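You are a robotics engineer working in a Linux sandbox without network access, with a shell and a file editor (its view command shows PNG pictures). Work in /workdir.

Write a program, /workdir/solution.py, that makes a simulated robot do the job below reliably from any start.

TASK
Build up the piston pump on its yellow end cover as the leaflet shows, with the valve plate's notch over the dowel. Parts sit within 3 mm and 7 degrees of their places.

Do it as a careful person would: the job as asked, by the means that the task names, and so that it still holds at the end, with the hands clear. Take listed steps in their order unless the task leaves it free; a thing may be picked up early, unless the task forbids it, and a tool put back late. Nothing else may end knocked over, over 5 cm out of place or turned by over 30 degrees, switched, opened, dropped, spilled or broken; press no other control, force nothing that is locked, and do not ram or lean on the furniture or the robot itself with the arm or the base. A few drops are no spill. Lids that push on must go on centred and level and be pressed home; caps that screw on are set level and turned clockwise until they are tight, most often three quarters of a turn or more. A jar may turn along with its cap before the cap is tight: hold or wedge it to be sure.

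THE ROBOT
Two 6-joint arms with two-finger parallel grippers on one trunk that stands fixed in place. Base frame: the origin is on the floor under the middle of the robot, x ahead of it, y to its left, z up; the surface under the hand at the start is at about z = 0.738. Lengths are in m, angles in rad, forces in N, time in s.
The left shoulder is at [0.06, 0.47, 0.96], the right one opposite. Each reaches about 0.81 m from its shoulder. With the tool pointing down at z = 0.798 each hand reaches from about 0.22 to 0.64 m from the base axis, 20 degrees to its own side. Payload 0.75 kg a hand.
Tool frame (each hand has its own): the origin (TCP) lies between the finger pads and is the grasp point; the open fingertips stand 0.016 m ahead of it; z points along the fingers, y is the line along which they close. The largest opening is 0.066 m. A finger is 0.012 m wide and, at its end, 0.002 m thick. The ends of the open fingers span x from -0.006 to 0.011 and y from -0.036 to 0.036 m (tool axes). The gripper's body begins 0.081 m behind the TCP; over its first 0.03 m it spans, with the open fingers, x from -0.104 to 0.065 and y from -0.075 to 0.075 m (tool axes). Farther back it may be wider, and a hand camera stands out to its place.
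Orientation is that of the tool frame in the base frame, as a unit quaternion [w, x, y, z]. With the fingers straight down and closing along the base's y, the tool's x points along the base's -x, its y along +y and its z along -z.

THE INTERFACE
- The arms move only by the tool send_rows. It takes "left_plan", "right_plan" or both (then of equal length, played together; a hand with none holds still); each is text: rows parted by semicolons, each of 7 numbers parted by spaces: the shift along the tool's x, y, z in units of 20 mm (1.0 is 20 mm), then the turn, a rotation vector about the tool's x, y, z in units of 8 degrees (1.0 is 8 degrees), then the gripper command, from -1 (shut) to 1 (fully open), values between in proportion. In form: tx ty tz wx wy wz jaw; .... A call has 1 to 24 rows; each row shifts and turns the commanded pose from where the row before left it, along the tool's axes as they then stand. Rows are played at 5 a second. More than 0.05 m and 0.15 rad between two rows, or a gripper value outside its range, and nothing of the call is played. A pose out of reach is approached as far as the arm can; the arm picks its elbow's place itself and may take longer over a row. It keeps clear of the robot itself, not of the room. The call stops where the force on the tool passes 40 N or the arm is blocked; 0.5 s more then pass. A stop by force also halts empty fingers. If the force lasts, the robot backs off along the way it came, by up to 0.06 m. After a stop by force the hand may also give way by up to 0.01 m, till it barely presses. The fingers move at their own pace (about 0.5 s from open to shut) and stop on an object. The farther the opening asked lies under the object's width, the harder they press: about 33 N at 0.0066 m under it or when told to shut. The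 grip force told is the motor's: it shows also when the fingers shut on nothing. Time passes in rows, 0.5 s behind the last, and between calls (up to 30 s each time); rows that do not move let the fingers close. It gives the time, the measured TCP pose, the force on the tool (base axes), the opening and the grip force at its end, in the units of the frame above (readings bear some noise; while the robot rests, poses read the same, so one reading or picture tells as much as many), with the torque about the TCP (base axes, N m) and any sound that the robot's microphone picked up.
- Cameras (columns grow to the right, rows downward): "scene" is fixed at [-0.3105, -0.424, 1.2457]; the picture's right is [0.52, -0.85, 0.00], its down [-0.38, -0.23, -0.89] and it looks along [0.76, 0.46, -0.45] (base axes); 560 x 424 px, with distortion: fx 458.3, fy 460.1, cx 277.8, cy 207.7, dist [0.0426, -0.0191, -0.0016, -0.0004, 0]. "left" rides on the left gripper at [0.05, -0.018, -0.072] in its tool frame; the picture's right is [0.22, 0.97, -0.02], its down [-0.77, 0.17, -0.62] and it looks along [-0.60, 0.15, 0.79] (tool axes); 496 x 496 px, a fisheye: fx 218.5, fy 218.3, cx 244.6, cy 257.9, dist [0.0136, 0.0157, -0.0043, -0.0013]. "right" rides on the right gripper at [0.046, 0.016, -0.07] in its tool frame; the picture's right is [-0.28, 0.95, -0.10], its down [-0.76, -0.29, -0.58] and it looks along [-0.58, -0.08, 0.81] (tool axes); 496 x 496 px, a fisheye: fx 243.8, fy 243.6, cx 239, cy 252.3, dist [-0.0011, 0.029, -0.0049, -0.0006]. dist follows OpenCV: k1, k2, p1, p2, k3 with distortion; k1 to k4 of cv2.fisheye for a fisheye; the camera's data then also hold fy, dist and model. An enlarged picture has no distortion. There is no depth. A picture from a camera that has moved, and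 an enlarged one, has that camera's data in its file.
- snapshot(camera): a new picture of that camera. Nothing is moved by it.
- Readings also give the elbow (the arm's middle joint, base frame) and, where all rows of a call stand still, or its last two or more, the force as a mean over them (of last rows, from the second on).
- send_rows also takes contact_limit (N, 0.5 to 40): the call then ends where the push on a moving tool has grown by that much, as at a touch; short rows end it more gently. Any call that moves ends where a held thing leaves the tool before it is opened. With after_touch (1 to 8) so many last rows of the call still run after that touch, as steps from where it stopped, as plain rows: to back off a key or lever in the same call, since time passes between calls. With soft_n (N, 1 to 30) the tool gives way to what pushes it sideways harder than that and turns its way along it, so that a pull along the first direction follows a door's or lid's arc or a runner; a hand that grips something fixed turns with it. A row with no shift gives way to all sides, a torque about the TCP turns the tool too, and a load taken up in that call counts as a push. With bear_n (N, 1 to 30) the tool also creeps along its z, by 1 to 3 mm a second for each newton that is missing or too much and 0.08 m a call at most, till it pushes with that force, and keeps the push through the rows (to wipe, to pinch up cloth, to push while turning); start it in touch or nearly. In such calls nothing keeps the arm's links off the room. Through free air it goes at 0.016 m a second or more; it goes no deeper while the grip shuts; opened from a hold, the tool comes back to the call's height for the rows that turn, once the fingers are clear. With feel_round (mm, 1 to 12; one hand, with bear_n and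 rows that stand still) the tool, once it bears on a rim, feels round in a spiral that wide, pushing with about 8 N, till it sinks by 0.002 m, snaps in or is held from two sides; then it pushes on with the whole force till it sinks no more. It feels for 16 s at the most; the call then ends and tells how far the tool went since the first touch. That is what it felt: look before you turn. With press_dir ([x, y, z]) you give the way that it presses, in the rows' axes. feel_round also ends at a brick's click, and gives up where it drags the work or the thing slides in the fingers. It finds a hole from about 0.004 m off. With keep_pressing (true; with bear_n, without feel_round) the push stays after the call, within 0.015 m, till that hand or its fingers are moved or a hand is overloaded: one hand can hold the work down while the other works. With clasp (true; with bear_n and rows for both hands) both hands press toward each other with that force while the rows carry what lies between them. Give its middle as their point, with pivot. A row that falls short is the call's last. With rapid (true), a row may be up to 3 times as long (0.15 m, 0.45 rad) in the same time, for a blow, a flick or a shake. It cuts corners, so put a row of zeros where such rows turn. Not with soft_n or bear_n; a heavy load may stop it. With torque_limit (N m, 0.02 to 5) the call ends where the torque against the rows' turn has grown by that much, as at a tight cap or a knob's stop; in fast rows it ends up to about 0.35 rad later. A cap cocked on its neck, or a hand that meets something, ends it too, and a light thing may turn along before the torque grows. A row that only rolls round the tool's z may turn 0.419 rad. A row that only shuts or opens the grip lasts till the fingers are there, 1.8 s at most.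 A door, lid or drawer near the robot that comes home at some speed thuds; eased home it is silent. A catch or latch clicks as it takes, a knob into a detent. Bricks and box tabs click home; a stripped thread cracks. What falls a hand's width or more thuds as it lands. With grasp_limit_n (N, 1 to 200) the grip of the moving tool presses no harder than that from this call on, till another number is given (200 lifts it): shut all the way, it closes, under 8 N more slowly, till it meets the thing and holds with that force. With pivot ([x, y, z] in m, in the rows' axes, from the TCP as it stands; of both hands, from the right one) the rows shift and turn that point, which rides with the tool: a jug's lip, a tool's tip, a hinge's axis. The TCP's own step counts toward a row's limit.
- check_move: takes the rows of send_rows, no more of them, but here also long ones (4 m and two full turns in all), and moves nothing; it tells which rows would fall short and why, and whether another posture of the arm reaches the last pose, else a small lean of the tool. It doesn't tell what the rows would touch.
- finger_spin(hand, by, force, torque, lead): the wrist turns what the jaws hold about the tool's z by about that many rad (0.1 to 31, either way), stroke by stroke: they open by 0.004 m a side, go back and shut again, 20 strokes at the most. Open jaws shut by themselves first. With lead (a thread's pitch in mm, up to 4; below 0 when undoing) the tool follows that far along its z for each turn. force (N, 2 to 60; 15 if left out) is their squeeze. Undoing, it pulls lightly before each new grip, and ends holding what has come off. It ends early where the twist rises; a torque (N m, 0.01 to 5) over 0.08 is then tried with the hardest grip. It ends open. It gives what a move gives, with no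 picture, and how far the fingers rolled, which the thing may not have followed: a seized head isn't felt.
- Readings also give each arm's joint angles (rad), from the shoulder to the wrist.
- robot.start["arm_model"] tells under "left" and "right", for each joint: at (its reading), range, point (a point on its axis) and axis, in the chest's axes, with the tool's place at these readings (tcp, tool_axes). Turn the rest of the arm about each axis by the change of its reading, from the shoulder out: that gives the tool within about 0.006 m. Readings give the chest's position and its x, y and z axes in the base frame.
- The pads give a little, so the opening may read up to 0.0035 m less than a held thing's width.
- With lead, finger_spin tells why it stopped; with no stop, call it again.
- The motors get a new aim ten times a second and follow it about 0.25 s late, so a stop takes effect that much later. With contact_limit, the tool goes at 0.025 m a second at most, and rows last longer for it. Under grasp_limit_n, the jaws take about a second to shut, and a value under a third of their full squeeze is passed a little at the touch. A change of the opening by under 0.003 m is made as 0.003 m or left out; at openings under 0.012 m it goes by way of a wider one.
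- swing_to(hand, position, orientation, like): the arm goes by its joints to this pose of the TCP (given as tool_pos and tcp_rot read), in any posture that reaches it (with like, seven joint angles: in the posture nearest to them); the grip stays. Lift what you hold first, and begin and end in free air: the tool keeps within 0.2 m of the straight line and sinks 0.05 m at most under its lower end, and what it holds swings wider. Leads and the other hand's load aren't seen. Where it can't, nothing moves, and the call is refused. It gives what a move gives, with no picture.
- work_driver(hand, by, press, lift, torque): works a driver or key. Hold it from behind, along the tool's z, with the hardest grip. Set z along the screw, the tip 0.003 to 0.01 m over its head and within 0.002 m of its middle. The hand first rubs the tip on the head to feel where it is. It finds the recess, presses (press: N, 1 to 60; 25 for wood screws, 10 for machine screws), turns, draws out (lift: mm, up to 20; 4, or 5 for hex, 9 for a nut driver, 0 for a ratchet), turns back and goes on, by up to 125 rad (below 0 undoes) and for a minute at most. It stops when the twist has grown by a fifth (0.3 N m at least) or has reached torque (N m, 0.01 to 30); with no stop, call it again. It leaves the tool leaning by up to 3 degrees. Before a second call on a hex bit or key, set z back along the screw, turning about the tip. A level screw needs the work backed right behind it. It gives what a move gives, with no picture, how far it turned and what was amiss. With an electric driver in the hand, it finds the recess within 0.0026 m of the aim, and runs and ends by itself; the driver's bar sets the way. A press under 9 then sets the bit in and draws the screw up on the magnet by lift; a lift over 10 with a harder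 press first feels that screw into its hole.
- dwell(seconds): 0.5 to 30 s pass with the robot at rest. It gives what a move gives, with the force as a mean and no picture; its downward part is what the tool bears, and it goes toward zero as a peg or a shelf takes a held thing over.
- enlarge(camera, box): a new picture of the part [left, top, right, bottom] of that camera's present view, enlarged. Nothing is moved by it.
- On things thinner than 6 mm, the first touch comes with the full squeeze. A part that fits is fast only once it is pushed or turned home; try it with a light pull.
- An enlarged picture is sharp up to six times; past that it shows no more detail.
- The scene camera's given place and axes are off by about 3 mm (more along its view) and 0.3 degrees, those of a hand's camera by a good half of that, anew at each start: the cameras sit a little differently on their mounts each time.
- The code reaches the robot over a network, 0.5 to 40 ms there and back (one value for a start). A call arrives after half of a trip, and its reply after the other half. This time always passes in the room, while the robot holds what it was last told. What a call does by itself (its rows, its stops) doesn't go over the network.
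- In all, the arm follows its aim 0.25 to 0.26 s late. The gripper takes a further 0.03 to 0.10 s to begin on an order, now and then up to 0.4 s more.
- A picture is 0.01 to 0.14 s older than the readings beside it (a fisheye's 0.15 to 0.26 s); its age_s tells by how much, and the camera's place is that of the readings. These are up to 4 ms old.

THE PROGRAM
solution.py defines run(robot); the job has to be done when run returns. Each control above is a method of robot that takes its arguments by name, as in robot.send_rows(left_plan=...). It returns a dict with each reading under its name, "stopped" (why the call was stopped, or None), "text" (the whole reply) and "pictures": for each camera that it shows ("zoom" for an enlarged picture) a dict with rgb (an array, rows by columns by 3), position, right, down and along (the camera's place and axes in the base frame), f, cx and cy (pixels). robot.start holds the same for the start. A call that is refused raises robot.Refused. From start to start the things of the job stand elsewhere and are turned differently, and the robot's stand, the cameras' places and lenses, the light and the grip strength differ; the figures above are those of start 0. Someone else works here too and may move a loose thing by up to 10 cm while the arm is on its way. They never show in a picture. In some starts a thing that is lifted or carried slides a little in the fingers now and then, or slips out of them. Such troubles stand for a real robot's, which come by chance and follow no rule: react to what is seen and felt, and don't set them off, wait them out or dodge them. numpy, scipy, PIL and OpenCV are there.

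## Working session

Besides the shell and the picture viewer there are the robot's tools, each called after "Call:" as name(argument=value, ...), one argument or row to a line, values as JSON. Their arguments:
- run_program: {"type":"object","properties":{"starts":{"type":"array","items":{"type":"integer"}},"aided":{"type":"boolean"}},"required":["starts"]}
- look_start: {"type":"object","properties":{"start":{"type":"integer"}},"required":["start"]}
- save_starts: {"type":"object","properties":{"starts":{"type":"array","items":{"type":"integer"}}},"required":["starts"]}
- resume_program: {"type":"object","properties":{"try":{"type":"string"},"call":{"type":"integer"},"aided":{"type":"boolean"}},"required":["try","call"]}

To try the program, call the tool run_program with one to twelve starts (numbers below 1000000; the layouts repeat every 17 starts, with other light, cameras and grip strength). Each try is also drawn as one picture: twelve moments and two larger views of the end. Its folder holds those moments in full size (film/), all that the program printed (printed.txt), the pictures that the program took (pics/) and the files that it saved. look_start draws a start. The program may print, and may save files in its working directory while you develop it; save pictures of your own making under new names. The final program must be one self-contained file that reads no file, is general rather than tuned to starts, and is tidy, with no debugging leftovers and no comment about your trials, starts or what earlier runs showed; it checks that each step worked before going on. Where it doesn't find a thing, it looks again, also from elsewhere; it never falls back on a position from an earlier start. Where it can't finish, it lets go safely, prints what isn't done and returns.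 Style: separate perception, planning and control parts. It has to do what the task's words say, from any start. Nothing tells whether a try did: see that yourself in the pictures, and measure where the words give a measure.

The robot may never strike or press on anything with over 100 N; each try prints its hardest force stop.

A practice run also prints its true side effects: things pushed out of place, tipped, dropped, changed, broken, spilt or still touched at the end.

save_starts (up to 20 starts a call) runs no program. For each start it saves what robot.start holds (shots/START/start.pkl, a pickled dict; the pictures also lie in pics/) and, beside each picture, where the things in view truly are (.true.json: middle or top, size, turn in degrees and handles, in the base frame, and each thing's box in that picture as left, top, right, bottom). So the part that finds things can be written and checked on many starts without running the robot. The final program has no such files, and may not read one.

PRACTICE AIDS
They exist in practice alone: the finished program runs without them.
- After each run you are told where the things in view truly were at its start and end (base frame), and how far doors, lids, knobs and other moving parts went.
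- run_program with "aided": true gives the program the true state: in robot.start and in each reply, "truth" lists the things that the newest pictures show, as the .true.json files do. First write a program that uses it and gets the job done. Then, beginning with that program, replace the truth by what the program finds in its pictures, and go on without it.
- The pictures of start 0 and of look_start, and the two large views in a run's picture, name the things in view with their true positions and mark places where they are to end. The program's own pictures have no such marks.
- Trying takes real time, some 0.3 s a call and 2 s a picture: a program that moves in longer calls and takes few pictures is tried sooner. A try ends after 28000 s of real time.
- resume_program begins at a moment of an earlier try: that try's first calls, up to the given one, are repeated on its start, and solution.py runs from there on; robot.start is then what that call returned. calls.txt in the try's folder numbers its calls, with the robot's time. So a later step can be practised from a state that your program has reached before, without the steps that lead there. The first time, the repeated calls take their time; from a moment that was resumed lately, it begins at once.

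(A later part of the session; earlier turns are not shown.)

```bash
cd /workdir && cat src/38_chart.py src/40_bench.py src/50_planning.py src/55_pump.py
```

```text
# ------------------------------------------------------------------------------------------------
# Perception: the bare table and the fixtures on it
# ------------------------------------------------------------------------------------------------

class Chart:
    """A map of where the table's own colour has been seen."""

    STEP, HALF, MIDDLE = 4 * MM, 0.68, np.array([0.55, 0.0])

    def __init__(self):
        count = int(round(self.HALF / self.STEP))
        self.places = (np.dstack(np.indices((2 * count + 1,) * 2)[::-1]) - count) * self.STEP + self.MIDDLE
        self.unlikeness = np.full(self.places.shape[:2], np.nan)

    def add(self, view, camera, table):
        image, clear = view.flatten(inverse(camera) @ upright([*self.MIDDLE, table]), self.HALF, self.STEP)
        red, green, blue = np.log(image + 10).transpose(2, 0, 1)
        colours = np.dstack([red - green, blue - green, 0.1 * (red + green + blue)])
        distance = norm(self.places - camera[:2, 3], axis=2)
        below = colours[(clear > 0) & (distance < 0.25)]
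        table_colour = np.median(below[below[:, 0] <= np.percentile(below[:, 0], 40)], axis=0)
        seen = (clear > 0) & (distance < 1.9 * (camera[2, 3] - table))
        self.unlikeness = np.fmin(self.unlikeness, np.where(seen, norm(colours - table_colour, axis=2), np.nan))

    @property
    def cover(self):
        """1 where something hides the table or it ends, -1 where it is bare, 0 where it was not seen."""
        return np.nan_to_num(np.clip((self.unlikeness - 0.13) / 0.06, -1, 1)).astype(np.float32)

    def rectangle(self, size, taken):
        """The footprint of that size which stands out best, apart from the solids already taken."""
        cover = self.cover
        for solid in taken:
            points = np.insert(self.places.reshape(-1, 2), 2, solid.pose[2, 3], axis=1)
            cover[solid.distances(points).reshape(cover.shape) < 0.012] = -0.5
        half, border = np.array(size[:2]) / 2, 0.024
        reach = int((norm(half) + border) / self.STEP)
        cells = (np.dstack(np.indices((2 * reach + 1,) * 2)[::-1]) - reach) * self.STEP
        cover = np.pad(cover, reach)
        options = []
        for yaw in np.arange(-90, 90, 2.5) * DEG:
            outside = (abs(cells @ rot_z(yaw)[:2, :2]) - half).max(axis=2)
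            template = (-np.sign(outside) * (abs(outside) < border)).astype(np.float32)
            _, score, _, (column, row) = cv2.minMaxLoc(cv2.matchTemplate(cover, template, cv2.TM_CCORR))
            options.append((score, upright([*self.places[row, column], 0], yaw)))
        return max(options, key=lambda option: option[0])[1]

    def fixtures(self, table, cover):
        """The parts board, the rack and the leaflet, which leans away from the end cover."""
        solids = []
        for size in (BOARD_SIZE, RACK_SIZE):
            pose = shifted(self.rectangle(size, [cover, *solids]), (table + size[2]) * UP)
            solids.append(Solid(pose, size[2], half=(size[0] / 2, size[1] / 2)))
        stand = shifted(self.rectangle(LEAFLET_STAND, [cover, *solids]), table * UP)
        if apply(inverse(stand), cover.pose[:3, 3])[0] > 0:
            stand = stand @ upright((0, 0, 0), np.pi)
        sheet = (stand @ make_pose(rot_y(-LEAFLET_SLOPE), (-LEAFLET_STAND[0] / 2, 0, 0))
                 @ upright((LEAFLET_HEIGHT / 2, 0, 0)))
        return [*solids, Solid(sheet, 0.12, 4 * MM, (LEAFLET_HEIGHT / 2, LEAFLET_STAND[1] / 2))]

    def open_places(self, room):
        """Places on a coarse grid with at least that much bare table all round."""
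        distance = cv2.distanceTransform((self.cover < 0).astype(np.uint8), cv2.DIST_L2, 5) * self.STEP
        return self.places[::5, ::5][distance[::5, ::5] > room]


# ------------------------------------------------------------------------------------------------
# Perception: what stands on the bench
# ------------------------------------------------------------------------------------------------

GOOD_FIT = 0.5
LIKELY_MATCH = 0.42


@dataclass(eq=False)
class Thing:
    kind: Kind
    pose: np.ndarray
    mark: Landmark = None
    fitted: bool = False

    @property
    def top(self):
        return self.pose[:3, 3]

    @property
    def solid(self):
        if self.kind is COVER:
            return Solid(self.pose, COVER.height, half=(0.064, 0.056))
        return Solid(self.pose, self.kind.height, self.kind.radius)


class Bench:
    """The robot's knowledge of the parts, kept up to date by looking at them."""

    def __init__(self, calibration):
        self.calibration = calibration
        self.chart = Chart()
        self.things = []
        self.fixtures = []

    def all(self, kind, fitted=None):
        return [t for t in self.things if t.kind is kind and fitted in (None, t.fitted)]

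    def solids(self, without=None):
        table = Solid(upright(self.calibration.table * UP), 0.2, 2.0)
        return [table, *self.fixtures, *(t.solid for t in self.things if t is not without)]

    def view(self, arm, kind, pose, reach):
        """An enlarged view of a part near a pose, with the held part and taller neighbours masked."""
        view = arm.zoom(pose, kind.radius + reach, kind.relief)
        if view:
            to_camera = inverse(self.calibration.camera(view.stance))
            for thing in self.things:
                top = arm.tool @ arm.hold if thing is arm.held else thing.pose
                if top[2, 3] > pose[2, 3] + 3 * MM and thing.kind is not COVER and level_distance(top, pose) < 0.15:
                    view.hide_cylinder(to_camera @ top, thing.kind.radius, thing.kind.height)
        return view

    def measure(self, arm, kind, pose, reach, yaws=None, lifts=(0.0,), tilt=0.5 * DEG):
        """A good fit of a part near that pose, or None."""
        view = self.view(arm, kind, pose, reach)
        if view is None:
            return None
        guess = inverse(self.calibration.camera(view.stance)) @ pose
        fit = locate(view, kind, guess, reach, all_yaws(kind, 4 * DEG) if yaws is None else yaws, lifts, tilt)
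        return fit if fit and fit.quality > GOOD_FIT else None

    def pose_of(self, fit, guess=None, spread=None):
        """A fit's pose in the base frame, blended with a guess if one is given."""
        camera = self.calibration.camera(fit.stance)
        return camera @ (fit.pose if guess is None else fit.blend(inverse(camera) @ guess, spread))

    def level_of(self, kind, pose, supports):
        """The height over the table of a part's top, if it stands on the likeliest of the supports."""
        foot = pose[2, 3] - kind.height - self.calibration.table
        return min(supports, key=lambda support: abs(support - foot)) + kind.height

    def record(self, thing, fit, level=None, stays=1.2 * MM):
        """Takes in a fit of an upright thing; farther off than `stays`, it has been moved."""
        level = level or thing.mark.level
        seen = self.pose_of(fit)
        spread = spread_of(0.05, 0.3 * MM, 0.15 * DEG, 0.2)
        guess = upright([*seen[:2, 3], self.calibration.table + level], yaw_of(seen))
        seen = self.pose_of(fit, guess, spread) if stays < 0.01 else seen
        if (thing.mark is None or level_distance(seen, thing.mark.pose) > stays
                or abs(wrap(yaw_of(seen) - thing.mark.state[3])) * thing.kind.radius > stays):
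            thing.mark = Landmark(np.append(seen[:3, 3], yaw_of(seen)), level)
        self.calibration.add(fit, thing.mark)
        thing.pose = self.pose_of(fit, thing.mark.pose, spread)

    def observe(self, arm, thing, reach=8 * MM):
        """Looks at an upright thing again; tells whether it is there."""
        fit = self.measure(arm, thing.kind, thing.pose, reach)
        if fit:
            self.record(thing, fit, stays=(1.2 if thing.fitted else 4) * MM)
        return fit is not None

    def observe_held(self, arm):
        """Measures how the held part sits in the fingers; tells whether it was seen."""
        kind, mount = arm.held.kind, self.calibration.mount(arm.hand)
        view = arm.zoom(arm.tool @ arm.hold, kind.radius + 7 * MM, kind.relief)
        yaws = np.arange(-20, 21, 4) * DEG if kind.symmetry else [0.0]
        fit = locate(view, kind, inverse(mount) @ arm.hold, 7 * MM, yaws, (0, -4 * MM), 2 * DEG)
        if fit is None or fit.quality < GOOD_FIT:
            return False
        arm.hold = mount @ fit.pose
        return True

    def scan(self, arm, kinds, supports=None):
        """Adds the upright parts of those kinds that stand under the hand's camera and are not yet known."""
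        view = arm.snapshot()
        camera, table = self.calibration.camera(view.stance), self.calibration.table
        self.chart.add(view, camera, table)
        for kind in kinds:
            for thing in self.things:
                view.hide_cylinder(inverse(camera) @ thing.pose, thing.kind.radius + MM, thing.kind.height)
            feet = np.array(supports or kind.supports)
            plane = inverse(camera) @ upright([*camera[:2, 3], table + feet.mean() + kind.height])
            misses = 0
            for score, pose in candidates(view, kind, plane, 0.7 * (camera[2, 3] - table), 16):
                place = camera @ pose
                if score < LIKELY_MATCH or misses == 2:
                    break
                if (view.shows(apply(pose, cylinder_points(kind.radius, 0, 1))).mean() < 0.8
                        or any(solid.distances(place[None, :3, 3])[0] < 0 for solid in self.solids())):
                    continue
                fit = self.measure(arm, kind, place, 7 * MM, lifts=feet - feet.mean())
                level = fit and self.level_of(kind, self.pose_of(fit), feet)
                if fit and abs(self.pose_of(fit)[2, 3] - table - level) < 0.05 * norm(pose[:3, 3]):
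                    self.things.append(Thing(kind, place))
                    self.record(self.things[-1], fit, level)
                else:
                    misses += 1


# ------------------------------------------------------------------------------------------------
# Planning
# ------------------------------------------------------------------------------------------------

def box_points(x, y, z, spacing=12):
    """Points on the faces of a box whose limits are given in mm."""
    limits = np.array([x, y, z])
    ticks = [np.linspace(low, high, int((high - low) / spacing) + 2) for low, high in limits]
    points = np.array(list(itertools.product(*ticks)))
    return points[((points == limits[:, 0]) | (points == limits[:, 1])).any(1)] * MM


GRIPPER_BODY = np.vstack([box_points((-30, 30), (-75, 75), (-100, -70), 15),
                          box_points((-113, -57), (-23, 23), (-125, -95)),
                          box_points((40, 68), (-35, 35), (-92, -68), 20)])


def hand_points(opening):
    """Points on the surface of the hand, in the tool frame."""
    backs = np.array([0, 2, 4, 7, 10, 14, 18, 24, 30, 38, 46, 56, 66, 76]) * MM
    sections = np.array([finger_section(back, opening, side) for back in backs for side in (-1, 1)])
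    between = [share * sections + (1 - share) * sections[:, [1, 0, 3, 2]] for share in (1, 2 / 3)]
    return np.vstack([np.reshape(between, (-1, 3)), GRIPPER_BODY])


def clearance(tool, points, solids):
    """The room left round points of the tool frame; less of it counts far from the fingertips."""
    placed = apply(tool, points)
    doubt = 0.03 * norm(points - FINGER_END * UP, axis=1)
    return min((solid.distances(placed) - doubt).min() for solid in solids)


def near(solids, position, distance=0.2):
    return [solid for solid in solids if solid.distances(position[None])[0] < distance]


def shortfall(margin, comfortable):
    """A cost that grows as a margin shrinks, and is endless once the margin is used up."""
    margin = np.asarray(margin) / comfortable
    return np.inf if margin.min() < 0 else float((np.maximum(1 - margin, 0)**2).sum())


def grip_pose(top, depth, heading, lean):
    """The tool pose whose fingers end on an upright part's axis, that deep under its top."""
    rotation = tool_rotation(heading, lean)
    corners = finger_section(0.0, 0.0, 1)[:2] @ rotation.T
    share = np.clip(0.5 - 0.7 * lean, 0.1, 0.9)
    pad = (1 - share) * corners[0] + share * corners[1]
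    return make_pose(rotation, top - [pad[0], pad[1], corners[:, 2].min() + depth])


@dataclass
class Station:
    """A place where the fingers close or open on a part, and what they need there."""

    top: np.ndarray       # the middle of the part's top
    depth: float
    opening: float
    rise: float           # the hand comes and goes straight over this height
    solids: list


@dataclass
class Plan:
    hand: str
    lean: float
    pick_heading: float
    place_heading: float
    cost: float


class Planner:
    """Chooses grips and paths."""

    LOWER = np.array([-2.6, -1.7, 0.5, -2.6, 0.25, -2.97])
    UPPER = np.array([2.6, 1.18, 2.95, 2.6, 2.12, 2.97])
    COMFORT = np.array([0.2, 0.1, 0.35, 0.5, 0.25, 0.12])
    SPINS = np.arange(5, 360, 10) * DEG
    LEANS = np.array([0, 10, 20, 27, 33, 39, 44, 49]) * DEG
    LONGEST_SPAN = 0.597

    def __init__(self, calibration):
        self.calibration = calibration

    def strain(self, hand, tool):
        joints = self.calibration.joints(hand, tool)
        return shortfall(np.minimum(joints - self.LOWER, self.UPPER - joints), self.COMFORT)

    def station_cost(self, hand, station, heading, lean):
        tool = grip_pose(station.top, station.depth, heading, lean)
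        cost = self.strain(hand, shifted(tool, station.rise * UP))
        if np.isfinite(cost):
            cost += self.strain(hand, tool)
        if np.isfinite(cost):
            room = clearance(tool, hand_points(station.opening), station.solids)
            cost += 3 * shortfall(room + 1.5 * MM, 9 * MM)
        return cost

    def plans(self, pick, place, hands=tuple(SIDE), turn=0.0, symmetry=0, liked_lean=30 * DEG):
        """Ways to take a part from one station to another, best first.

        With a symmetry, the part has to turn by that angle or by one that comes to the same.
        """
        found = []
        for hand, lean in itertools.product(hands, self.LEANS):
            chain = CHAINS[hand]
            ends = [(self.station_cost(hand, place, chain.bearing(place.top) + spin, lean), spin)
                    for spin in self.SPINS]
            starts = {}
            for end_cost, end_spin in ends:
                if not np.isfinite(end_cost):
                    continue
                heading = chain.bearing(place.top) + end_spin
                spins = self.SPINS if not symmetry else (
                    heading - turn - chain.bearing(pick.top) + np.arange(symmetry) * TURN / symmetry) % TURN
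                for spin in spins:
                    start = chain.bearing(pick.top) + spin
                    if spin not in starts:
                        starts[spin] = self.station_cost(hand, pick, start, lean)
                    cost = (starts[spin] + end_cost + 0.15 * abs(spin - end_spin)
                            + 0.1 * abs(wrap(end_spin)) + 5 * (lean - liked_lean)**2)
                    if np.isfinite(cost):
                        found.append(Plan(hand, lean, start, heading, cost))
        for plan in sorted(found, key=lambda plan: plan.cost)[:60]:
            start = grip_pose(pick.top + pick.rise * UP, pick.depth, plan.pick_heading, plan.lean)
            end = grip_pose(place.top + place.rise * UP, place.depth, plan.place_heading, plan.lean)
            if all(np.isfinite(self.strain(plan.hand, tool)) for tool in self.sweep(plan.hand, start, end)):
                yield plan

    def viewpoint(self, hand, eye, solids, spin=0.35, lean=35 * DEG):
        """A tool pose that puts the camera at the eye, as near that spin and lean as may be."""
        offset = self.calibration.mount(hand)[:3, 3]
        bearing, points = CHAINS[hand].bearing(eye), hand_points(FULL_OPENING)
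        options = itertools.product(np.arange(0, 0.2, 0.02), [spin % TURN, *self.SPINS], [lean, *self.LEANS])
        for back, turn, slant in sorted(options, key=lambda o: 12 * o[0] + abs(o[1] - spin % TURN)
                                        + 2.5 * abs(o[2] - lean)):
            rotation = tool_rotation(bearing + turn, slant)
            tool = make_pose(rotation, eye - back * direction(bearing) - rotation @ offset)
            if self.strain(hand, tool) < 0.6 and clearance(tool, points, solids) > 0.02:
                return tool
        return None

    def within_reach(self, hand, tool):
        """The pose, drawn toward the shoulder as far as the arm's length calls for."""
        bearing, distance, height = CHAINS[hand].wrist(tool)
        excess = distance - np.sqrt(self.LONGEST_SPAN**2 - height**2)
        return shifted(tool, -max(excess, 0) * direction(bearing))

    @staticmethod
    def sweep(hand, start, end):
        """Poses that swing the wrist round the shoulder and keep what the hand holds upright."""
        chain = CHAINS[hand]
        ends, slants = [], []
        for tool in (start, end):
            wrist = chain.wrist(tool)
            roll = chain.side * chain.solve(tool)[5]
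            spin = np.pi - roll + wrap(heading_of(tool) - wrist[0] - np.pi + roll)
            ends.append(np.append(wrist, spin))
            slants.append(make_pose(rot_z(-heading_of(tool)) @ tool[:3, :3]))
        change, slant = ends[1] - ends[0], to_motion(inverse(slants[0]) @ slants[1])
        length = norm(change * [0.6, 1, 1, 0.25]) + 0.25 * norm(slant)
        poses = []
        for share in np.linspace(0, 1, int(length / 0.02) + 2):
            bearing, distance, height, spin = ends[0] + share * change
            rotation = rot_z(bearing + spin) @ (slants[0] @ to_pose(share * slant))[:3, :3]
            wrist = chain.shoulder + distance * direction(bearing) + height * UP
            poses.append(make_pose(rotation, wrist + chain.HAND * rotation[:, 2]))
        return poses

    def route(self, hand, start, end, points, solids):
        """Legs from start to end: up, across as low as is safe, and down."""
        best_room, legs = -np.inf, None
        if level_distance(start, end) > 0.06:
            solids = [*solids, Solid(upright((self.calibration.table + 0.05) * UP), 0.2, 2.0)]
        for cruise in min(start[2, 3], end[2, 3]) + np.arange(0, 0.3, 0.015):
            first, last = (self.within_reach(hand, shifted(tool, (cruise - tool[2, 3]) * UP))
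                           if cruise > tool[2, 3] + 3 * MM else tool for tool in (start, end))
            across = self.sweep(hand, first, last)
            wanted = min(0.018, 0.005 + 0.002 * len(across))
            room = np.inf
            for tool in across:
                room = min(room, clearance(tool, points, solids))
                if room <= best_room:
                    break
            if room > best_room:
                best_room = room
                legs = [leg for leg in (straight(start, first), across, straight(last, end)) if leg]
            if room > wanted:
                break
        return legs


def straight(start, end):
    """Poses on the straight way between two poses; none if they are the same."""
    motion = to_motion(inverse(start) @ end)
    if norm(motion) < 1e-9:
        return []
    return [start @ to_pose(share * motion) for share in np.linspace(0, 1, int(norm(motion[:3]) / 0.01) + 2)]


class Pump:
    """Where the parts belong, given those that are fitted so far."""

    def __init__(self, bench):
        self.bench = bench

    def part(self, kind):
        return self.bench.all(kind, fitted=True)[0]

    def next_kind(self):
        count = sum(thing.fitted for thing in self.bench.things if thing.kind is not COVER)
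        return ORDER[count] if count < len(ORDER) else None

    def guides(self, kind):
        """The fitted parts that a part has to be lined up with."""
        kinds = {VALVE: [], SHAFT: [], RETAINER: [SHAFT, BARREL], PISTON: [RETAINER]}.get(kind, [SHAFT])
        return [self.part(other) for other in (COVER, *kinds)]

    def seat(self, kind):
        """The pose in which the next part of that kind belongs."""
        cover = self.part(COVER)
        position = cover.top if kind in (VALVE, SHAFT) else self.part(SHAFT).top
        if kind is PISTON:
            # Going round in a star keeps the retainer in balance on its ball guide.
            position = apply(self.part(RETAINER).pose, BORES[3 * len(self.bench.all(PISTON, True)) % 7])
        yaw = yaw_of(self.part(BARREL).pose if kind is RETAINER else cover.pose)
        return upright([*position[:2], cover.top[2] + kind.seated], yaw)

    @staticmethod
    def keying(kind):
        """In how many turned positions a part fits; 0 if in any."""
        return 0 if kind is BARREL else kind.symmetry

    @staticmethod
    def entry(kind):
        """How far over its seat a part is when it first meets what guides it."""
        guide = {VALVE: 6 * MM, SHAFT: 3.5 * MM, PISTON: RETAINER.seated}.get(kind, SHAFT.seated)
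        return guide + kind.height - kind.seated

    @staticmethod
    def hover(kind):
        """How far over its seat a part has to be to move freely over the pump."""
        tallest = VALVE.seated if kind in (VALVE, SHAFT) else SHAFT.seated
        return tallest + 0.014 + kind.height - kind.seated

    def release(self, kind):
        """How far over its seat a part is let go; a piston slides home by its own weight."""
        return self.entry(kind) - 5 * MM if kind is PISTON else 0.0

    def station(self, kind):
        top = self.seat(kind)[:3, 3] + self.release(kind) * UP
        return Station(top, kind.grip_depth, min(2 * kind.radius + 8 * MM, FULL_OPENING),
                       self.hover(kind) - self.release(kind), near(self.bench.solids(), top))
```

```bash
cd /workdir && cat src/60_control.py src/65_mover.py
```

```text
# ------------------------------------------------------------------------------------------------
# Control
# ------------------------------------------------------------------------------------------------

class Failed(Exception):
    """A step did not work."""


class Stopped(Failed):
    """The robot ended a move early."""


class Lost(Failed):
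    """A part is not where it was last seen."""

    def __init__(self, thing, place):
        super().__init__(f"the {thing.kind.name} is no longer where it was")
        self.thing, self.place = thing, place


def read_tool(reply, hand):
    w, *axis = np.array(reply[hand + "_tcp_rot"]) / norm(reply[hand + "_tcp_rot"])
    cross = skew(axis)
    return make_pose(np.eye(3) + 2 * w * cross + 2 * cross @ cross, reply[hand + "_tool_pos"])


class Slack:
    """Learns how far each joint's aim has to lead it.

    The lead is a slow drift, a sag under weight, friction against the way it goes, and an
    offset that comes anew whenever the robot is asked for another orientation.
    """

    FRICTION = np.array([4.5, 13, 7, 1.5, 1.5, 1.5]) * 1e-3
    OFFSET = np.array([2, 3, 4.5, 5, 5, 5]) * 1e-3
    NOISE = np.array([0.9, 2, 1.6, 1.5, 1.5, 1.5]) * 1e-3

    def __init__(self):
        self.terms = np.outer(self.FRICTION, [0, 0, 1, 0])
        self.covariance = np.array([np.diag([0.01, 0.004, 0.3 * f, 0])**2 for f in self.FRICTION])

    def lead(self, torques, ways):
        return self.terms[:, 0] + self.terms[:, 1] * torques + self.terms[:, 2] * ways + self.terms[:, 3]

    def renew_offset(self):
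        self.terms[:, 3] = self.covariance[:, 3] = self.covariance[:, :, 3] = 0
        self.covariance[:, 3, 3] = self.OFFSET**2

    def learn(self, leads, torques, ways, travel):
        for joint, (terms, covariance) in enumerate(zip(self.terms, self.covariance)):
            covariance[0, 0] += 0.004**2 * travel
            covariance[3, 3] += (0.5 * self.NOISE[joint])**2
            features = np.array([1, torques[joint], ways[joint], 1])
            surprise = leads[joint] - terms @ features
            if ways[joint]:
                gain = covariance @ features / (features @ covariance @ features + self.NOISE[joint]**2)
                terms += gain * surprise
                covariance -= np.outer(gain, features @ covariance)
                terms[2] = max(terms[2], 0.2 * self.FRICTION[joint])
            else:
                terms[3] += surprise - np.clip(surprise, -terms[2], terms[2])


class Arm:
    """Moves one arm to true poses, works its gripper and takes its pictures."""

    ROW_SHIFT, ROW_TURN = 0.04, 0.13
    LEAST_MOVE = 0.0007
    IDLE_COST = np.array([150, 400, 200])
    PRECISION = spread_of(0.25 * MM, 1.0 * MM, 0.7 * DEG, 1.0 * DEG)

    def __init__(self, robot, hand, calibration):
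        self.robot, self.hand, self.calibration = robot, hand, calibration
        self.chain = CHAINS[hand]
        self.slack = Slack()
        self.jaw = 1.0
        self.held = None    # the thing in the fingers
        self.hold = None    # its pose in the tool frame
        self.lens = Lens(robot.start["pictures"][hand])
        self._read(robot.start)
        self.aim = self.joints

    @property
    def load(self):
        return self.held.kind.mass if self.held else 0.0

    @property
    def stance(self):
        return Stance(self.hand, self.joints, self.load)

    @property
    def tool(self):
        return self.calibration.tool(self.stance)

    @property
    def camera(self):
        return self.calibration.camera(self.stance)

    @property
    def grips(self):
        """Whether the fingers stand as far apart as the held part is wide."""
        return -5.5 * MM < self.opening - 2 * self.held.kind.radius < 1.5 * MM

    def _read(self, reply):
        """Takes the joint angles that agree best with all of the rounded readings."""
        joints = np.delete(np.array(reply[self.hand + "_joint angles"], float), 2)
        back = inverse(self.chain.forward(joints))
        weights = np.array([10, 10, 10, 1, 1, 1])
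        rows = np.vstack([adjoint(back) @ self.chain.screws(joints) * weights[:, None], np.eye(6)])
        wanted = np.append(to_motion(back @ read_tool(reply, self.hand)) * weights, np.zeros(6))
        self.joints = joints + np.linalg.lstsq(rows, wanted, rcond=None)[0]
        self.opening = reply[self.hand + "_width"]

    def _rows(self, start, end, jaw):
        motion = to_motion(inverse(self.chain.forward(start)) @ self.chain.forward(end))
        if norm(motion[:3]) > 0.049 or norm(motion[3:]) > 0.148:
            middle = (start + end) / 2
            return self._rows(start, middle, jaw) + self._rows(middle, end, jaw)
        return [" ".join(f"{v:.6f}" for v in (*motion[:3] / 0.02, *motion[3:] / (8 * DEG), jaw))]

    def _send(self, aims, jaws=None):
        """Plays one row for each set of joint aims."""
        rows = []
        for aim, jaw in zip(aims, [self.jaw] * len(aims) if jaws is None else jaws):
            aim = np.clip(aim, Chain.LOWER, Chain.UPPER)
            rows += self._rows(self.aim, aim, jaw)
            self.aim, self.jaw = aim, jaw
        for first in range(0, len(rows), 24):
            reply = self.robot.send_rows(**{self.hand + "_plan": "; ".join(rows[first:first + 24])})
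            self._read(reply)
            if reply["stopped"]:
                self.aim = self.joints
                raise Stopped(reply["stopped"])

    def _lead(self, joints, ways):
        return self.slack.lead(self.chain.weight_torques(joints, self.load), ways)

    def _drive(self, aims, ways, free=True):
        """Plays the aims and, in free air, learns from where the joints end."""
        before = self.joints
        self._send(aims)
        if free:
            self.slack.learn(self.aim - self.joints, self.chain.weight_torques(self.joints, self.load),
                             ways * (abs(self.joints - before) > self.LEAST_MOVE), norm(self.joints - before))

    def _joints_for(self, tool):
        return self.calibration.joints(self.hand, tool, self.load)

    def follow(self, poses, speed=1.0):
        """Moves through the poses, starting and ending gently."""
        steps = [to_motion(inverse(a) @ b) for a, b in zip(poses, poses[1:])]
        rows = np.cumsum([0] + [max(norm(s[:3]) / self.ROW_SHIFT, norm(s[3:]) / self.ROW_TURN)
                                for s in steps]) / speed
        count = int(rows[-1]) + 3
        pace = np.minimum(np.minimum(np.arange(count), np.arange(count)[::-1]) + 1, 3)
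        marks = np.append(0, np.cumsum(pace)) * rows[-1] / pace.sum()
        knots = np.array([self._joints_for(tool) for tool in poses])
        path = np.column_stack([np.interp(marks, rows, column) for column in knots.T])
        change = np.diff(path, axis=0)
        ways = np.sign(change) * (abs(change) > self.LEAST_MOVE)
        self.slack.renew_offset()
        self._drive([joints + self._lead(joints, way) for joints, way in zip(path[1:], ways)], ways[-1])

    def _best_shift(self, goal, point):
        """The shift of the aim that brings the point (in the tool frame) nearest to the goal.

        While one of the first three joints is held by friction, the wrist alone answers a shift,
        and tips the tool. Returns the shift, the way each joint goes, and the turn left over.
        """
        tool = self.tool
        wrist = apply(tool, -Chain.HAND * UP)
        screws = adjoint(upright(-wrist)) @ self.chain.screws(self._joints_for(tool))
        axes, carry = screws[3:, :3], screws[:3, :3]
        sliding = np.vstack([carry, np.zeros((3, 3))]) / self.PRECISION[:, None]
        stuck = np.vstack([skew(apply(tool, point) - wrist) @ axes, -axes]) / self.PRECISION[:, None]
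        wanted = np.append(-self.miss(goal, point), to_motion(goal @ inverse(tool))[3:]) / self.PRECISION
        low, high = ((self.joints + self._lead(self.joints, way) - self.aim)[:3] for way in (-1, 1))
        options = []
        for ways in map(np.array, itertools.product((-1, 0, 1), repeat=3)):
            change = np.where(ways > 0, high, low) * abs(ways)
            effect = np.vstack([np.where(ways, sliding, stuck), np.diag(np.where(ways, 1, self.IDLE_COST))])
            change += np.linalg.lstsq(effect, np.append(wanted - stuck @ change, np.zeros(3)), rcond=None)[0]
            idle = np.clip(change, low, high)
            left = wanted - sliding @ (change - idle) - stuck @ idle
            doubt = 0.2 * (sliding - stuck) * idle**2 / (high - low)
            moves = np.append(change - idle, -np.linalg.solve(screws[3:, 3:], axes @ change))
            options.append((left @ left + (doubt**2).sum(), carry @ change, np.sign(moves),
                            norm((left * self.PRECISION)[3:])))
        return min(options, key=lambda option: option[0])[1:]

    def step(self, goal, point, free=True, turn=1.3 * DEG):
        """One short move toward a pose; the aim is only turned if more than that turn would be left."""
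        shift, ways, left = self._best_shift(goal, point)
        count = int(norm(self.miss(goal, point)) / (4 * MM if free else 2 * MM)) + 1
        shares = np.append(np.arange(1, count + 1) / count, 1)
        if left < turn:
            aims = [self.chain.solve(shifted(self.chain.forward(self.aim), share * shift)) for share in shares]
        else:
            change = self._joints_for(goal) - self.joints
            ways = np.sign(change)
            self.slack.renew_offset()
            aims = [self.joints + share * change + self._lead(self.joints, ways) for share in shares]
        self._drive(aims, ways, free)

    def miss(self, goal, point):
        return apply(self.tool, point) - apply(goal, point)

    def descend(self, goal, point, heights, free=True):
        """Comes down onto a pose by way of those heights (mm) over it."""
        for height in np.array(heights) * MM:
            if self.miss(goal, point)[2] > height + 0.7 * MM:
                self.step(shifted(goal, height * UP), point, free)

    def approach(self, goal, point, tolerance):
        """Comes down onto a pose, and again from a little higher while the point ends too far aside."""
        for rise in np.array([0, 12, 12, 12]) * MM:
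            if rise:
                self.step(shifted(goal, rise * UP), point)
            self.descend(goal, point, [36, 24, 14, 8, 4.5, 2, 0])
            if norm(self.miss(goal, point)[:2]) < tolerance:
                return

    def lift(self, height, point, gentle=0.0):
        """Goes straight up, in short corrected steps over the first, gentle part of the way."""
        start = self.tool
        for rise in np.linspace(0, gentle, int(gentle / 0.011) + 2)[1:] if gentle else []:
            self.step(shifted(start, rise * UP), point, free=False)
        if height > gentle + 2 * MM:
            self.follow(straight(self.tool, shifted(start, height * UP)), 0.4)

    def settle(self):
        """Waits until the arm has stopped creeping."""
        for _ in range(4):
            before = self.tool
            self._send([self.aim])
            if norm(self.tool[:3, 3] - before[:3, 3]) < 0.35 * MM:
                return

    def set_opening(self, opening, rows=1):
        """Opens or closes the fingers over that many rows and waits for them."""
        jaw = float(np.clip(2 * opening / FULL_OPENING - 1, -1, 1))
        if abs(jaw - self.jaw) > 0.01:
            now = np.clip(2 * self.opening / FULL_OPENING - 1, -1, 1)
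            jaws = [*np.linspace(now, jaw, rows + 1)[1:], jaw]
            self._send([self.aim] * len(jaws), jaws)

    def _view(self, picture, plane):
        tool = camera_pose(picture) @ inverse(self.calibration.nominal_mounts[self.hand])
        stance = Stance(self.hand, self.chain.solve(tool), self.load)
        return View(picture, stance, self.calibration.mount(self.hand), self.opening,
                    inverse(self.calibration.camera(stance)) @ plane)

    def snapshot(self):
        picture = self.robot.snapshot(camera=self.hand)["pictures"][self.hand]
        return self._view(picture, upright(self.calibration.table * UP))

    def zoom(self, pose, radius, depth):
        """An enlarged view of a disc and that depth under it; None if it is out of the picture."""
        local = inverse(self.camera) @ pose
        if local[2, 3] < np.cos(Lens.FIELD) * norm(local[:3, 3]):
            return None
        box = self.lens.box_round(apply(local, cylinder_points(radius, depth)))
        picture = self.robot.enlarge(camera=self.hand, box=box)["pictures"]["zoom"]
        return self._view(picture, pose @ upright(-depth * UP))


class Mover:
    """Takes one arm at a time to places over the bench, while the other waits at its own side."""

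    def __init__(self, robot, bench, planner):
        self.bench, self.planner = bench, planner
        self.arms = {hand: Arm(robot, hand, bench.calibration) for hand in SIDE}
        self.parked = set()

    def _go(self, arm, goal, speed=1.0):
        points = hand_points(arm.opening)
        if arm.held:
            kind = arm.held.kind
            points = np.vstack([points, apply(arm.hold, cylinder_points(kind.radius, kind.height, 3))])
        for leg in self.planner.route(arm.hand, arm.tool, goal, points, self.bench.solids(arm.held)):
            arm.follow(leg, speed)

    def _viewpoint(self, arm, place, height, spin, lean):
        eye = np.array([*place[:2], self.bench.calibration.table + height])
        tool = self.planner.viewpoint(arm.hand, eye, self.bench.solids(), -spin * SIDE[arm.hand], lean)
        if tool is None:
            raise Failed("there is no place to look from")
        return tool

    def park(self, arm):
        if arm.hand not in self.parked:
            self._go(arm, self._viewpoint(arm, [0.40, -0.42 * SIDE[arm.hand]], 0.33, 0.35, 30 * DEG))
            self.parked.add(arm.hand)

    def travel(self, arm, goal, speed=1.0):
        self.park(self.arms[OTHER[arm.hand]])
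        self.parked.discard(arm.hand)
        self._go(arm, goal, speed)

    def look_from(self, arm, place, height, spin=0.35, lean=25 * DEG):
        """Brings the empty hand's camera over a place, that high over the table."""
        self.travel(arm, self._viewpoint(arm, place, height, spin, lean))
        arm.set_opening(FULL_OPENING)
        arm.settle()

    def nearest_arm(self, place):
        return self.arms["left" if place[1] > 0 else "right"]
```

```bash
cd /workdir && cat src/70_job.py src/90_run.py dev/hooks.py tools/fits.py tools/lib.py tools/truth.py tools/refit.py tools/mont.py
```

```text
# ------------------------------------------------------------------------------------------------
# The job
# ------------------------------------------------------------------------------------------------

class Scout:
    """Carries the hands' cameras over the bench to find things."""

    ROUNDS = [[(0.37, 0.12), (0.36, 0.35), (0.58, 0.37), (0.57, 0.14)],
              [(0.28, 0.23), (0.47, 0.25), (0.47, 0.48), (0.68, 0.27), (0.6, 0.03), (0.3, 0.03), (0.28, 0.45)]]

    def __init__(self, bench, mover):
        self.bench, self.mover, self.calibration = bench, mover, bench.calibration

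    def sight_cover(self, arm, guess, reach):
        """A view and a good fit of the cover, as seen by a hand that may be some degrees off."""
        view = self.bench.view(arm, COVER, guess, reach)
        fit = view and locate(view, COVER, inverse(self.calibration.camera(view.stance)) @ guess, reach,
                              all_yaws(COVER, 4 * DEG), (-0.014, 0.0, 0.014), 4 * DEG)
        return (view, fit) if fit and fit.quality > GOOD_FIT else (None, None)

    def find_cover(self):
        for place in ((0.43, 0.02), (0.43, -0.04), (0.38, 0.2), (0.38, -0.2), (0.52, 0.12), (0.52, -0.12)):
            arm = self.mover.nearest_arm(place)
            self.mover.look_from(arm, place, 0.33, lean=22 * DEG)
            plane = upright([*arm.camera[:2, 3], self.calibration.table + COVER.height])
            for _, pose in candidates(arm.snapshot(), COVER, inverse(arm.camera) @ plane, 0.25, 4):
                _, fit = self.sight_cover(arm, arm.camera @ pose, 0.015)
                if fit:
                    cover = Thing(COVER, self.bench.pose_of(fit), fitted=True)
                    self.bench.record(cover, fit, COVER.height, stays=0.06)
                    return cover
        raise Failed("the end cover is nowhere to be seen")

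    def calibrate(self, cover):
        """Looks at the cover from several sides with each hand, and finds its dowel."""
        dowel = []
        for arm in self.mover.arms.values():
            seen = 0
            for height, spin, lean in ((0.3, 0.3, 35), (0.25, 1.3, 15), (0.23, 2.6, 5),
                                       (0.23, 0.9, 40), (0.2, 0.3, 30)):
                self.mover.look_from(arm, cover.top, height if seen else 0.3, spin, lean * DEG)
                reach = 0.025 if seen else 0.06
                view, fit = self.sight_cover(arm, cover.pose, reach)
                if fit:
                    self.bench.record(cover, fit, stays=reach)
                    dowel.append(dowel_scores(view, fit.pose))
                    seen += 1
            if seen < 3:
                raise Failed("the end cover cannot be made out")
        cover.pose = cover.pose @ upright((0, 0, 0), np.nanmedian(dowel, axis=0).argmax() * TURN / 4)

    def missing(self):
        return [kind for kind in MOST_DISTINCT_FIRST if len(self.bench.all(kind)) < ORDER.count(kind)]

    def survey(self):
        """Finds the cover, the fixtures and all parts."""
        cover = self.find_cover()
        self.bench.things.append(cover)
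        self.calibrate(cover)
        for number, places in enumerate(self.ROUNDS):
            for hand, (x, y) in itertools.product(("right", "left"), places):
                if number == 0 or self.missing():
                    self.mover.look_from(self.mover.arms[hand], (x, -y * SIDE[hand]), 0.31, lean=20 * DEG)
                    self.bench.scan(self.mover.arms[hand], self.missing())
            self.bench.fixtures = self.bench.chart.fixtures(self.calibration.table, cover.solid)


class Job:
    """Fits the parts one after the other."""

    def __init__(self, robot):
        mounts = {hand: inverse(read_tool(robot.start, hand)) @ camera_pose(robot.start["pictures"][hand])
                  for hand in SIDE}
        self.calibration = Calibration(mounts)
        self.bench = Bench(self.calibration)
        self.pump = Pump(self.bench)
        self.planner = Planner(self.calibration)
        self.mover = Mover(robot, self.bench, self.planner)
        self.scout = Scout(self.bench, self.mover)

    # Picking

    def pick_station(self, thing):
        kind = thing.kind
        rise = 0.034 if kind in (PISTON, SHAFT) else 0.02
        return Station(thing.top, kind.grip_depth, min(2 * kind.radius + 13 * MM, FULL_OPENING),
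                       max(rise, kind.grip_depth + 0.012), near(self.bench.solids(thing), thing.top))

    def pick(self, thing, plan):
        arm, station = self.mover.arms[plan.hand], self.pick_station(thing)
        safe = max(station.rise, self.calibration.table + 0.072 + station.depth - station.top[2])
        for height in sorted({safe, station.depth + 0.012}, reverse=True):
            self.mover.travel(arm, grip_pose(thing.top + height * UP, station.depth, plan.pick_heading, plan.lean))
            arm.set_opening(station.opening)
            arm.settle()
            if not self.bench.observe(arm, thing, 10 * MM):
                raise Lost(thing, thing.top)
        goal = grip_pose(thing.top, station.depth, plan.pick_heading, plan.lean)
        point = apply(inverse(goal), thing.top)
        arm.approach(shifted(goal, (station.depth + 2 * MM) * UP), point, 1.3 * MM)
        arm.descend(goal, point, [14, 8, 4, 1.5, 0])
        hold = inverse(arm.tool) @ thing.pose
        arm.set_opening(2 * thing.kind.radius - 3 * MM, rows=5)
        arm.set_opening(0.0)
        hold[1, 3] = 0
        arm.held, arm.hold = thing, hold
        self.check_grip(arm)
        arm.lift(station.rise, apply(hold, -thing.kind.height * UP), station.rise)
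        self.check_grip(arm)

    @staticmethod
    def check_grip(arm):
        if not arm.grips:
            raise Failed(f"the {arm.held.kind.name} is not in the fingers")

    # Fitting

    @staticmethod
    def tool_for(arm, seat, heading, keying):
        """The tool pose that puts the held part on the seat, with a heading near the given one."""
        turn = wrap(heading - heading_of(seat @ inverse(arm.hold)))
        if keying:
            turn -= wrap(turn, TURN / keying)
        return seat @ upright((0, 0, 0), turn) @ inverse(arm.hold)

    def check_hold(self, arm):
        arm.settle()
        self.check_grip(arm)
        if not self.bench.observe_held(arm):
            raise Failed(f"the {arm.held.kind.name} cannot be made out in the fingers")

    def insert(self, arm, heading):
        """Lines the held part up and lowers it onto its guide; tells whether it went on."""
        kind, pump = arm.held.kind, self.pump
        entry, hover = pump.entry(kind), pump.hover(kind)

        def seated():
            return self.tool_for(arm, pump.seat(kind), heading, pump.keying(kind))

        aside = (pump.part(COVER).top - pump.seat(kind)[:3, 3]) * [1, 1, 0] - (0.035 + kind.radius) * direction(heading)
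        self.mover.travel(arm, shifted(seated(), (hover + 4 * MM) * UP + aside), 0.7)
        self.check_hold(arm)
        for guide in pump.guides(kind):
            self.bench.observe(arm, guide)
        arm.follow(straight(arm.tool, shifted(seated(), hover * UP)), 0.4)
        self.check_hold(arm)
        goal, foot = seated(), apply(arm.hold, -kind.height * UP)
        arm.approach(shifted(goal, (entry + 2 * MM) * UP), foot, 0.8 * MM)
        arm.descend(goal, foot, np.maximum(entry / MM - np.array([0.5, 3, 5.5]), 0), free=False)
        if arm.miss(goal, foot)[2] > entry - 3 * MM:
            arm.lift(hover - entry, foot, 0.01)
            return False
        arm.descend(shifted(goal, pump.release(kind) * UP), foot, [80, 65, 50, 38, 26, 16, 8, 3, 0.5], free=False)
        return True

    def let_go(self, arm, opening, rise):
        thing, arm.held = arm.held, None
        thing.pose, thing.mark = arm.tool @ arm.hold, None
        arm.set_opening(opening, rows=3)
        arm.lift(rise, arm.hold[:3, 3])

    def verify(self, arm, thing, heading):
        """Looks whether a part that was let go on the pump sits in its place."""
        kind, cover = thing.kind, self.pump.part(COVER)
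        seat = self.pump.seat(kind)
        thing.pose = upright(seat[:3, 3], yaw_of(thing.pose))
        spin = wrap(heading - arm.chain.bearing(cover.top)) * -SIDE[arm.hand]
        self.mover.look_from(arm, seat[:3, 3] - 0.05 * direction(heading), 0.26, spin, 30 * DEG)
        self.bench.observe(arm, cover)
        fit = self.bench.measure(arm, kind, thing.pose, 6 * MM, lifts=(0, 5 * MM))
        if fit is None:
            raise Failed(f"the {kind.name} is not on its seat")
        thing.fitted = True
        self.bench.record(thing, fit, COVER.height + kind.seated)

    def fit(self, kind):
        station, keying = self.pump.station(kind), self.pump.keying(kind)
        options = []
        for thing in self.bench.all(kind, False):
            turn = yaw_of(self.pump.seat(kind)) - yaw_of(thing.pose)
            plan = next(self.planner.plans(self.pick_station(thing), station, turn=turn, symmetry=keying), None)
            if plan:
                options.append((plan, thing))
        if not options:
            raise Failed(f"no way to fit the {kind.name}")
        plan, thing = min(options, key=lambda option: option[0].cost)
        arm = self.mover.arms[plan.hand]
        self.pick(thing, plan)
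        if not any(self.insert(arm, plan.place_heading) for _ in range(3)):
            raise Failed(f"the {kind.name} does not go in")
        self.let_go(arm, station.opening, station.depth + 0.012)
        self.verify(arm, thing, plan.place_heading)

    def search(self, kind, place):
        arm = self.mover.nearest_arm(place)
        for back in (0.03, 0.13, -0.08):
            self.mover.look_from(arm, place - back * direction(arm.chain.bearing(place)), 0.27, lean=20 * DEG)
            for supports in (None, (0.0, 0.009), (0.018, 0.031)):
                if len(self.bench.all(kind)) < ORDER.count(kind):
                    self.bench.scan(arm, [kind], supports)
            if len(self.bench.all(kind)) >= ORDER.count(kind):
                return

    def assemble(self):
        troubles = 0
        while (kind := self.pump.next_kind()):
            try:
                self.fit(kind)
            except Failed as trouble:
                print(repr(trouble)[:150])
                troubles += 1
                for arm in self.mover.arms.values():
                    if arm.held:
                        arm.settle()
                        if not arm.grips:
                            trouble = Lost(arm.held, arm.tool[:3, 3])
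                            arm.held = None
                if not isinstance(trouble, Lost) or troubles > 8:
                    raise
                self.bench.things.remove(trouble.thing)
                self.search(kind, trouble.place)


def run(robot):
    job = Job(robot)
    job.scout.survey()
    job.assemble()
    for arm in job.mover.arms.values():
        job.mover.park(arm)


# ---- development hooks ----
import pickle, time, traceback, functools, copy
cv2.setNumThreads(1)
np.set_printoptions(precision=2, suppress=True, linewidth=220)
PICS=[];LOG=[];CALL=[0];TRUTH=[];NOW=[0.];JOB=[None];T0=time.time()
class _Robot:
    def __init__(s,r): s._r=r;s.start=r.start;s.Refused=r.Refused;s.note(r.start)
    def note(s,rep):
        for t in rep.get('truth',[]) or []:
            TRUTH[:]=[o for o in TRUTH if not(o['name']==t['name'] and ('piston' not in t['name'] or 'block' in t['name'] or norm(np.subtract(o['centre'],t['centre']))<.005))]+[t]
    def __getattr__(s,n):
        def f(**k):
            rep=getattr(s._r,n)(**k);CALL[0]+=1;s.note(rep);NOW[0]=rep.get('time',NOW[0])
            for c,p in (rep.get('pictures') or {}).items(): p['call']=CALL[0];p['cam']=c;PICS.append(CALL[0])
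            if rep.get('stopped') or 'ound' in rep.get('text','').replace('round',''): say('REPLY',rep.get('stopped'),[l for l in rep['text'].split('\n') if 'ound' in l])
            return rep
        return f
TRACE=open('trace.txt','w')
def say(*a): print('%4d %6.1f'%(CALL[0],NOW[0]),*a,flush=True,file=TRACE)
def wrapm(cls,name,after=None,before=None):
    old=getattr(cls,name)
    def f(*a,**k):
        if before: before(*a,**k)
        r=old(*a,**k)
        if after: after(r,*a,**k)
        return r
    setattr(cls,name,f)
def _v(r,v,p,st,mount,op,plane):
    v.pic={k:x for k,x in p.items() if k!='rgb'};v.op=op
    LOG.append(dict(t='view',pic=v.pic,hand=st.hand,joints=st.joints,load=st.load,mount=mount,op=op,plane=plane,cam=JOB[0].calibration.camera(st),table=JOB[0].calibration.table))
wrapm(View,'__init__',_v)
wrapm(Job,'__init__',before=lambda j,r:JOB.__setitem__(0,j))
_locate=locate
def locate(view,kind,guess,reach,yaws,lifts=(0.,),tilt=.5*DEG):
    f=_locate(view,kind,guess,reach,yaws,lifts,tilt)
    LOG.append(dict(t='fit',pic=view.pic,kind=kind.name,guess=guess,reach=reach,yaws=yaws,lifts=lifts,tilt=tilt,clear=cv2.imencode('.png',view.clear)[1],pose=f and f.pose,q=f and f.quality,cam=JOB[0].calibration.camera(view.stance)))
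    if f: d=to_motion(inverse(guess)@f.pose);say('  fit',view.stance.hand[0],kind.name,'q%.2f'%f.quality,d[:3]/MM,d[3:]/DEG)
    else: say('  fit',kind.name,None)
    return f
wrapm(Arm,'_send',lambda r,a,*x:LOG.append(dict(t='send',call=CALL[0],hand=a.hand,aim=a.aim,joints=a.joints,tool=a.tool,op=a.opening,terms=a.slack.terms.copy(),load=a.load)))
wrapm(Arm,'_drive',lambda r,a,path,ways,*x:LOG[-1].update(ways=ways,n=len(path)))
wrapm(Arm,'_best_shift',lambda r,a,*x:setattr(a,'_b',r))
def _st(r,a,g,p,*x,**k):
    LOG[-1].update(miss=a.miss(g,p),turn=to_motion(inverse(g)@a.tool)[3:],b=a._b);say('    step',a.miss(g,p)/MM,LOG[-1]['turn']/DEG,LOG[-1]['ways'][:3],a._b[0]/MM,'%.2f'%(a._b[2]/DEG))
wrapm(Arm,'step',_st)
wrapm(Arm,'follow',lambda r,a,P,*x,**k:say('    follow',P[-1][:3,3]/MM,(a.tool[:3,3]-P[-1][:3,3])/MM))
wrapm(Arm,'set_opening',lambda r,a,o,*x,**k:say('    open %.1f -> %.1f'%(o/MM,a.opening/MM)))
wrapm(Job,'pick',before=lambda j,t,p,*x,**k:say('PICK',t.kind.name,t.top/MM,p.hand,'lean %.0f head %.0f -> %.0f cost %.2f'%(p.lean/DEG,wrap(p.pick_heading)/DEG,wrap(p.place_heading)/DEG,p.cost),'real %.0f cpu %.0f'%(time.time()-T0,time.process_time())))
wrapm(Bench,'record',lambda r,b,t,f,*x,**k:say('  rec',t.kind.name,t.top/MM,'%.1f'%(yaw_of(t.pose)/DEG),'dz %.1f'%((b.pose_of(f)[2,3]-t.top[2])/MM)))
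wrapm(Bench,'observe_held',lambda r,b,a:say('  HELD',a.held.kind.name,r,to_motion(a.hold@inverse(a._h))[3:]/DEG,(a.hold-a._h)[:3,3]/MM),lambda b,a:setattr(a,'_h',a.hold))
wrapm(Job,'insert',lambda r,j,a,*x:say('INSERT',a.held.kind.name,r))
wrapm(Failed,'__init__',lambda r,e,*x:say('TROUBLE',*x))
class _P(pickle.Pickler):
    def persistent_id(s,o):
        if isinstance(o,_Robot): return 'ROBOT'
        if isinstance(o,Kind) or (isinstance(o,type) and globals().get(o.__name__) is o): return [k for k,v in globals().items() if v is o][0]
class _U(pickle.Unpickler):
    def persistent_load(s,n): return globals()[n]
def _ck(j,k): say('CHECKPOINT',k.name);_P(open('ck_%d.pkl'%CALL[0],'wb'),1).dump(j)
wrapm(Job,'fit',before=_ck)
_run=run
def run(robot):
    try: _run(_Robot(robot))
    except BaseException: print(traceback.format_exc()[-300:]);say(traceback.format_exc())
    finally:
        c=JOB[0].calibration
        say('END real %.0f cpu %.0f'%(time.time()-T0,time.process_time()))
        pickle.dump(dict(log=LOG,piccalls=PICS,truth=TRUTH,errors=c.errors,table=c.table,mounts=c.nominal_mounts,things=[(t.kind.name,t.pose,t.fitted) for t in JOB[0].bench.things]),open('log.pkl','wb'))
from lib import *
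from PIL import Image
KINDS={k.name:k for k in list(globals().values()) if isinstance(k,Kind)}
def load(run):
    run=glob.glob(f'/workdir/runs/{run}')[0];d=pickle.load(open(run+'/log.pkl','rb'));d['run']=run;return d
def pic(d,p):
    if 'files' not in d:
        F=sorted((f for f in glob.glob(d['run']+'/pics/*.png') if '/000_' not in f),key=lambda f:int(f.split('/')[-1].split('_')[0]))
        C=d.get('piccalls') or [x['pic']['call'] for x in d['log'] if x['t']=='view'];d['files']=dict(zip(C[::-1],F[::-1]))
    return dict(p,rgb=np.array(Image.open(d['files'][p['call']]).convert('RGB')))
def view(d,e):
    v=[x for x in d['log'] if x['t']=='view' and x['pic']['call']==e['pic']['call']][0]
    V=View(pic(d,v['pic']),Stance(v['hand'],v['joints'],v['load']),v['mount'],v['op'],v.get('plane',inverse(v['cam'])@upright(v['table']*UP)))
    if 'clear' in e: V.clear=cv2.imdecode(e['clear'],0)
    return V
if __name__=='__main__':
    ims=[]
    for run in sys.argv[1].split(','):
        d=load(run);sel=sys.argv[2]
        for e in d['log']:
            if e['t']=='fit' and eval(sel,dict(c=e['pic']['call'],q=e['q'] or 0,k=e['kind'],tilt=e['tilt']/DEG)):
                ims.append(overlay(view(d,e),KINDS[e['kind']],e['pose'],'%s %d %s %.2f'%(run.split('start')[-1],e['pic']['call'],e['kind'],e['q'] or 0)))
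    print(len(ims));mont(ims[:20],'/workdir/v/a.png',4 if len(ims)<=12 else 5,400 if len(ims)<=12 else 330)
import os; os.environ.setdefault('OMP_NUM_THREADS','1'); os.environ.setdefault('OPENBLAS_NUM_THREADS','1')
import glob,sys,pickle,time
sys.path.insert(0,'/workdir/tools')
from mont import mont
for _f in sorted(glob.glob('/workdir/src/[0-8]*.py')): exec(compile(open(_f).read(),_f,'exec'))
np.set_printoptions(precision=2,suppress=True,linewidth=200)
def overlay(view,kind,pose,text=None):
    im=view.rgb.copy();c=view.clear
    im[(cv2.dilate(c,None)-c)>0]=(0,255,255)
    if pose is not None:
        for u in view.lens.project(apply(pose,kind.edges[:,:3])):
            if abs(u).max()<3000: cv2.circle(im,(int(round(u[0]*16)),int(round(u[1]*16))),14,(255,0,255),-1,cv2.LINE_AA,4)
    if text: cv2.putText(im,text,(4,20),0,.65,(0,0,0),4);cv2.putText(im,text,(4,20),0,.65,(255,255,0),2)
    return im
import json,pickle,numpy as np
def truth(s):
    out=[]
    for c in ('scene','left','right'):
        for t in json.load(open(f'/workdir/shots/{s}/pics/000_{c}.true.json'))['things']:
            if not any(o['name']==t['name'] and o.get('centre')==t.get('centre') for o in out): out.append(t)
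    return out
if __name__=='__main__':
  for s in range(20):
    T=truth(s); d=pickle.load(open(f'/workdir/shots/{s}/start.pkl','rb'))
    p=d['pictures']['scene']
    print(s,'cam',p['position'],p['along'],p['f'],'L',d['left_tool_pos'],'R',d['right_tool_pos'],len(T))
    print('   ','; '.join(f"{t['name'].split()[-1] if 'plate' not in t['name'] else t['name'].split()[0]} {t['centre'][0]:.2f},{t['centre'][1]:.2f},{t['foot_top_z'][0]:.3f}"+(f" y{t['yaw']:.0f}" if t['name'] in('valve plate','pump end cover','parts board') else '')+(f" T{t['tilt']}" if t['tilt'] else '') for t in T if 'piston' not in t['name']))
from fits import *
Q={}
for run in sys.argv[1].split(','):
    d=load(run)
    for e in d['log']:
        if e['t']=='fit' and e['q'] and e['kind']!='end cover' and (len(sys.argv)<3 or e['kind'] in sys.argv[2]):
            f=locate(view(d,e),KINDS[e['kind']],e['guess'],e['reach'],e['yaws'],e['lifts'],e['tilt'])
            Q.setdefault(e['kind'],[]).append('%.2f>%.2f(%.1f)'%(e['q'],f.quality,((e['cam']@f.pose)[2,3]-d['table'])/MM if e['tilt']<.01 else (f.pose-e['guess'])[2,3]/MM) if f else 'None')
for k,v in Q.items(): print(k,*v)
import sys
from PIL import Image, ImageDraw
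def mont(files,out,cols=3,w=None,label=True):
    ims=[Image.open(f).convert('RGB') if isinstance(f,str) else Image.fromarray(f) for f in files]
    if w: ims=[i.resize((w,int(i.height*w/i.width)),Image.LANCZOS) for i in ims]
    W=max(i.width for i in ims);H=max(i.height for i in ims)
    rows=(len(ims)+cols-1)//cols
    m=Image.new('RGB',(W*min(cols,len(ims)),H*rows))
    for k,i in enumerate(ims):
        m.paste(i,((k%cols)*W,(k//cols)*H))
        if label and isinstance(files[k],str):
            ImageDraw.Draw(m).text(((k%cols)*W+3,(k//cols)*H+3),files[k][-34:],fill=(255,255,0))
    m.save(out)
if __name__=='__main__':
    mont(sys.argv[4:],sys.argv[1],int(sys.argv[2]),int(sys.argv[3]) or None)
```

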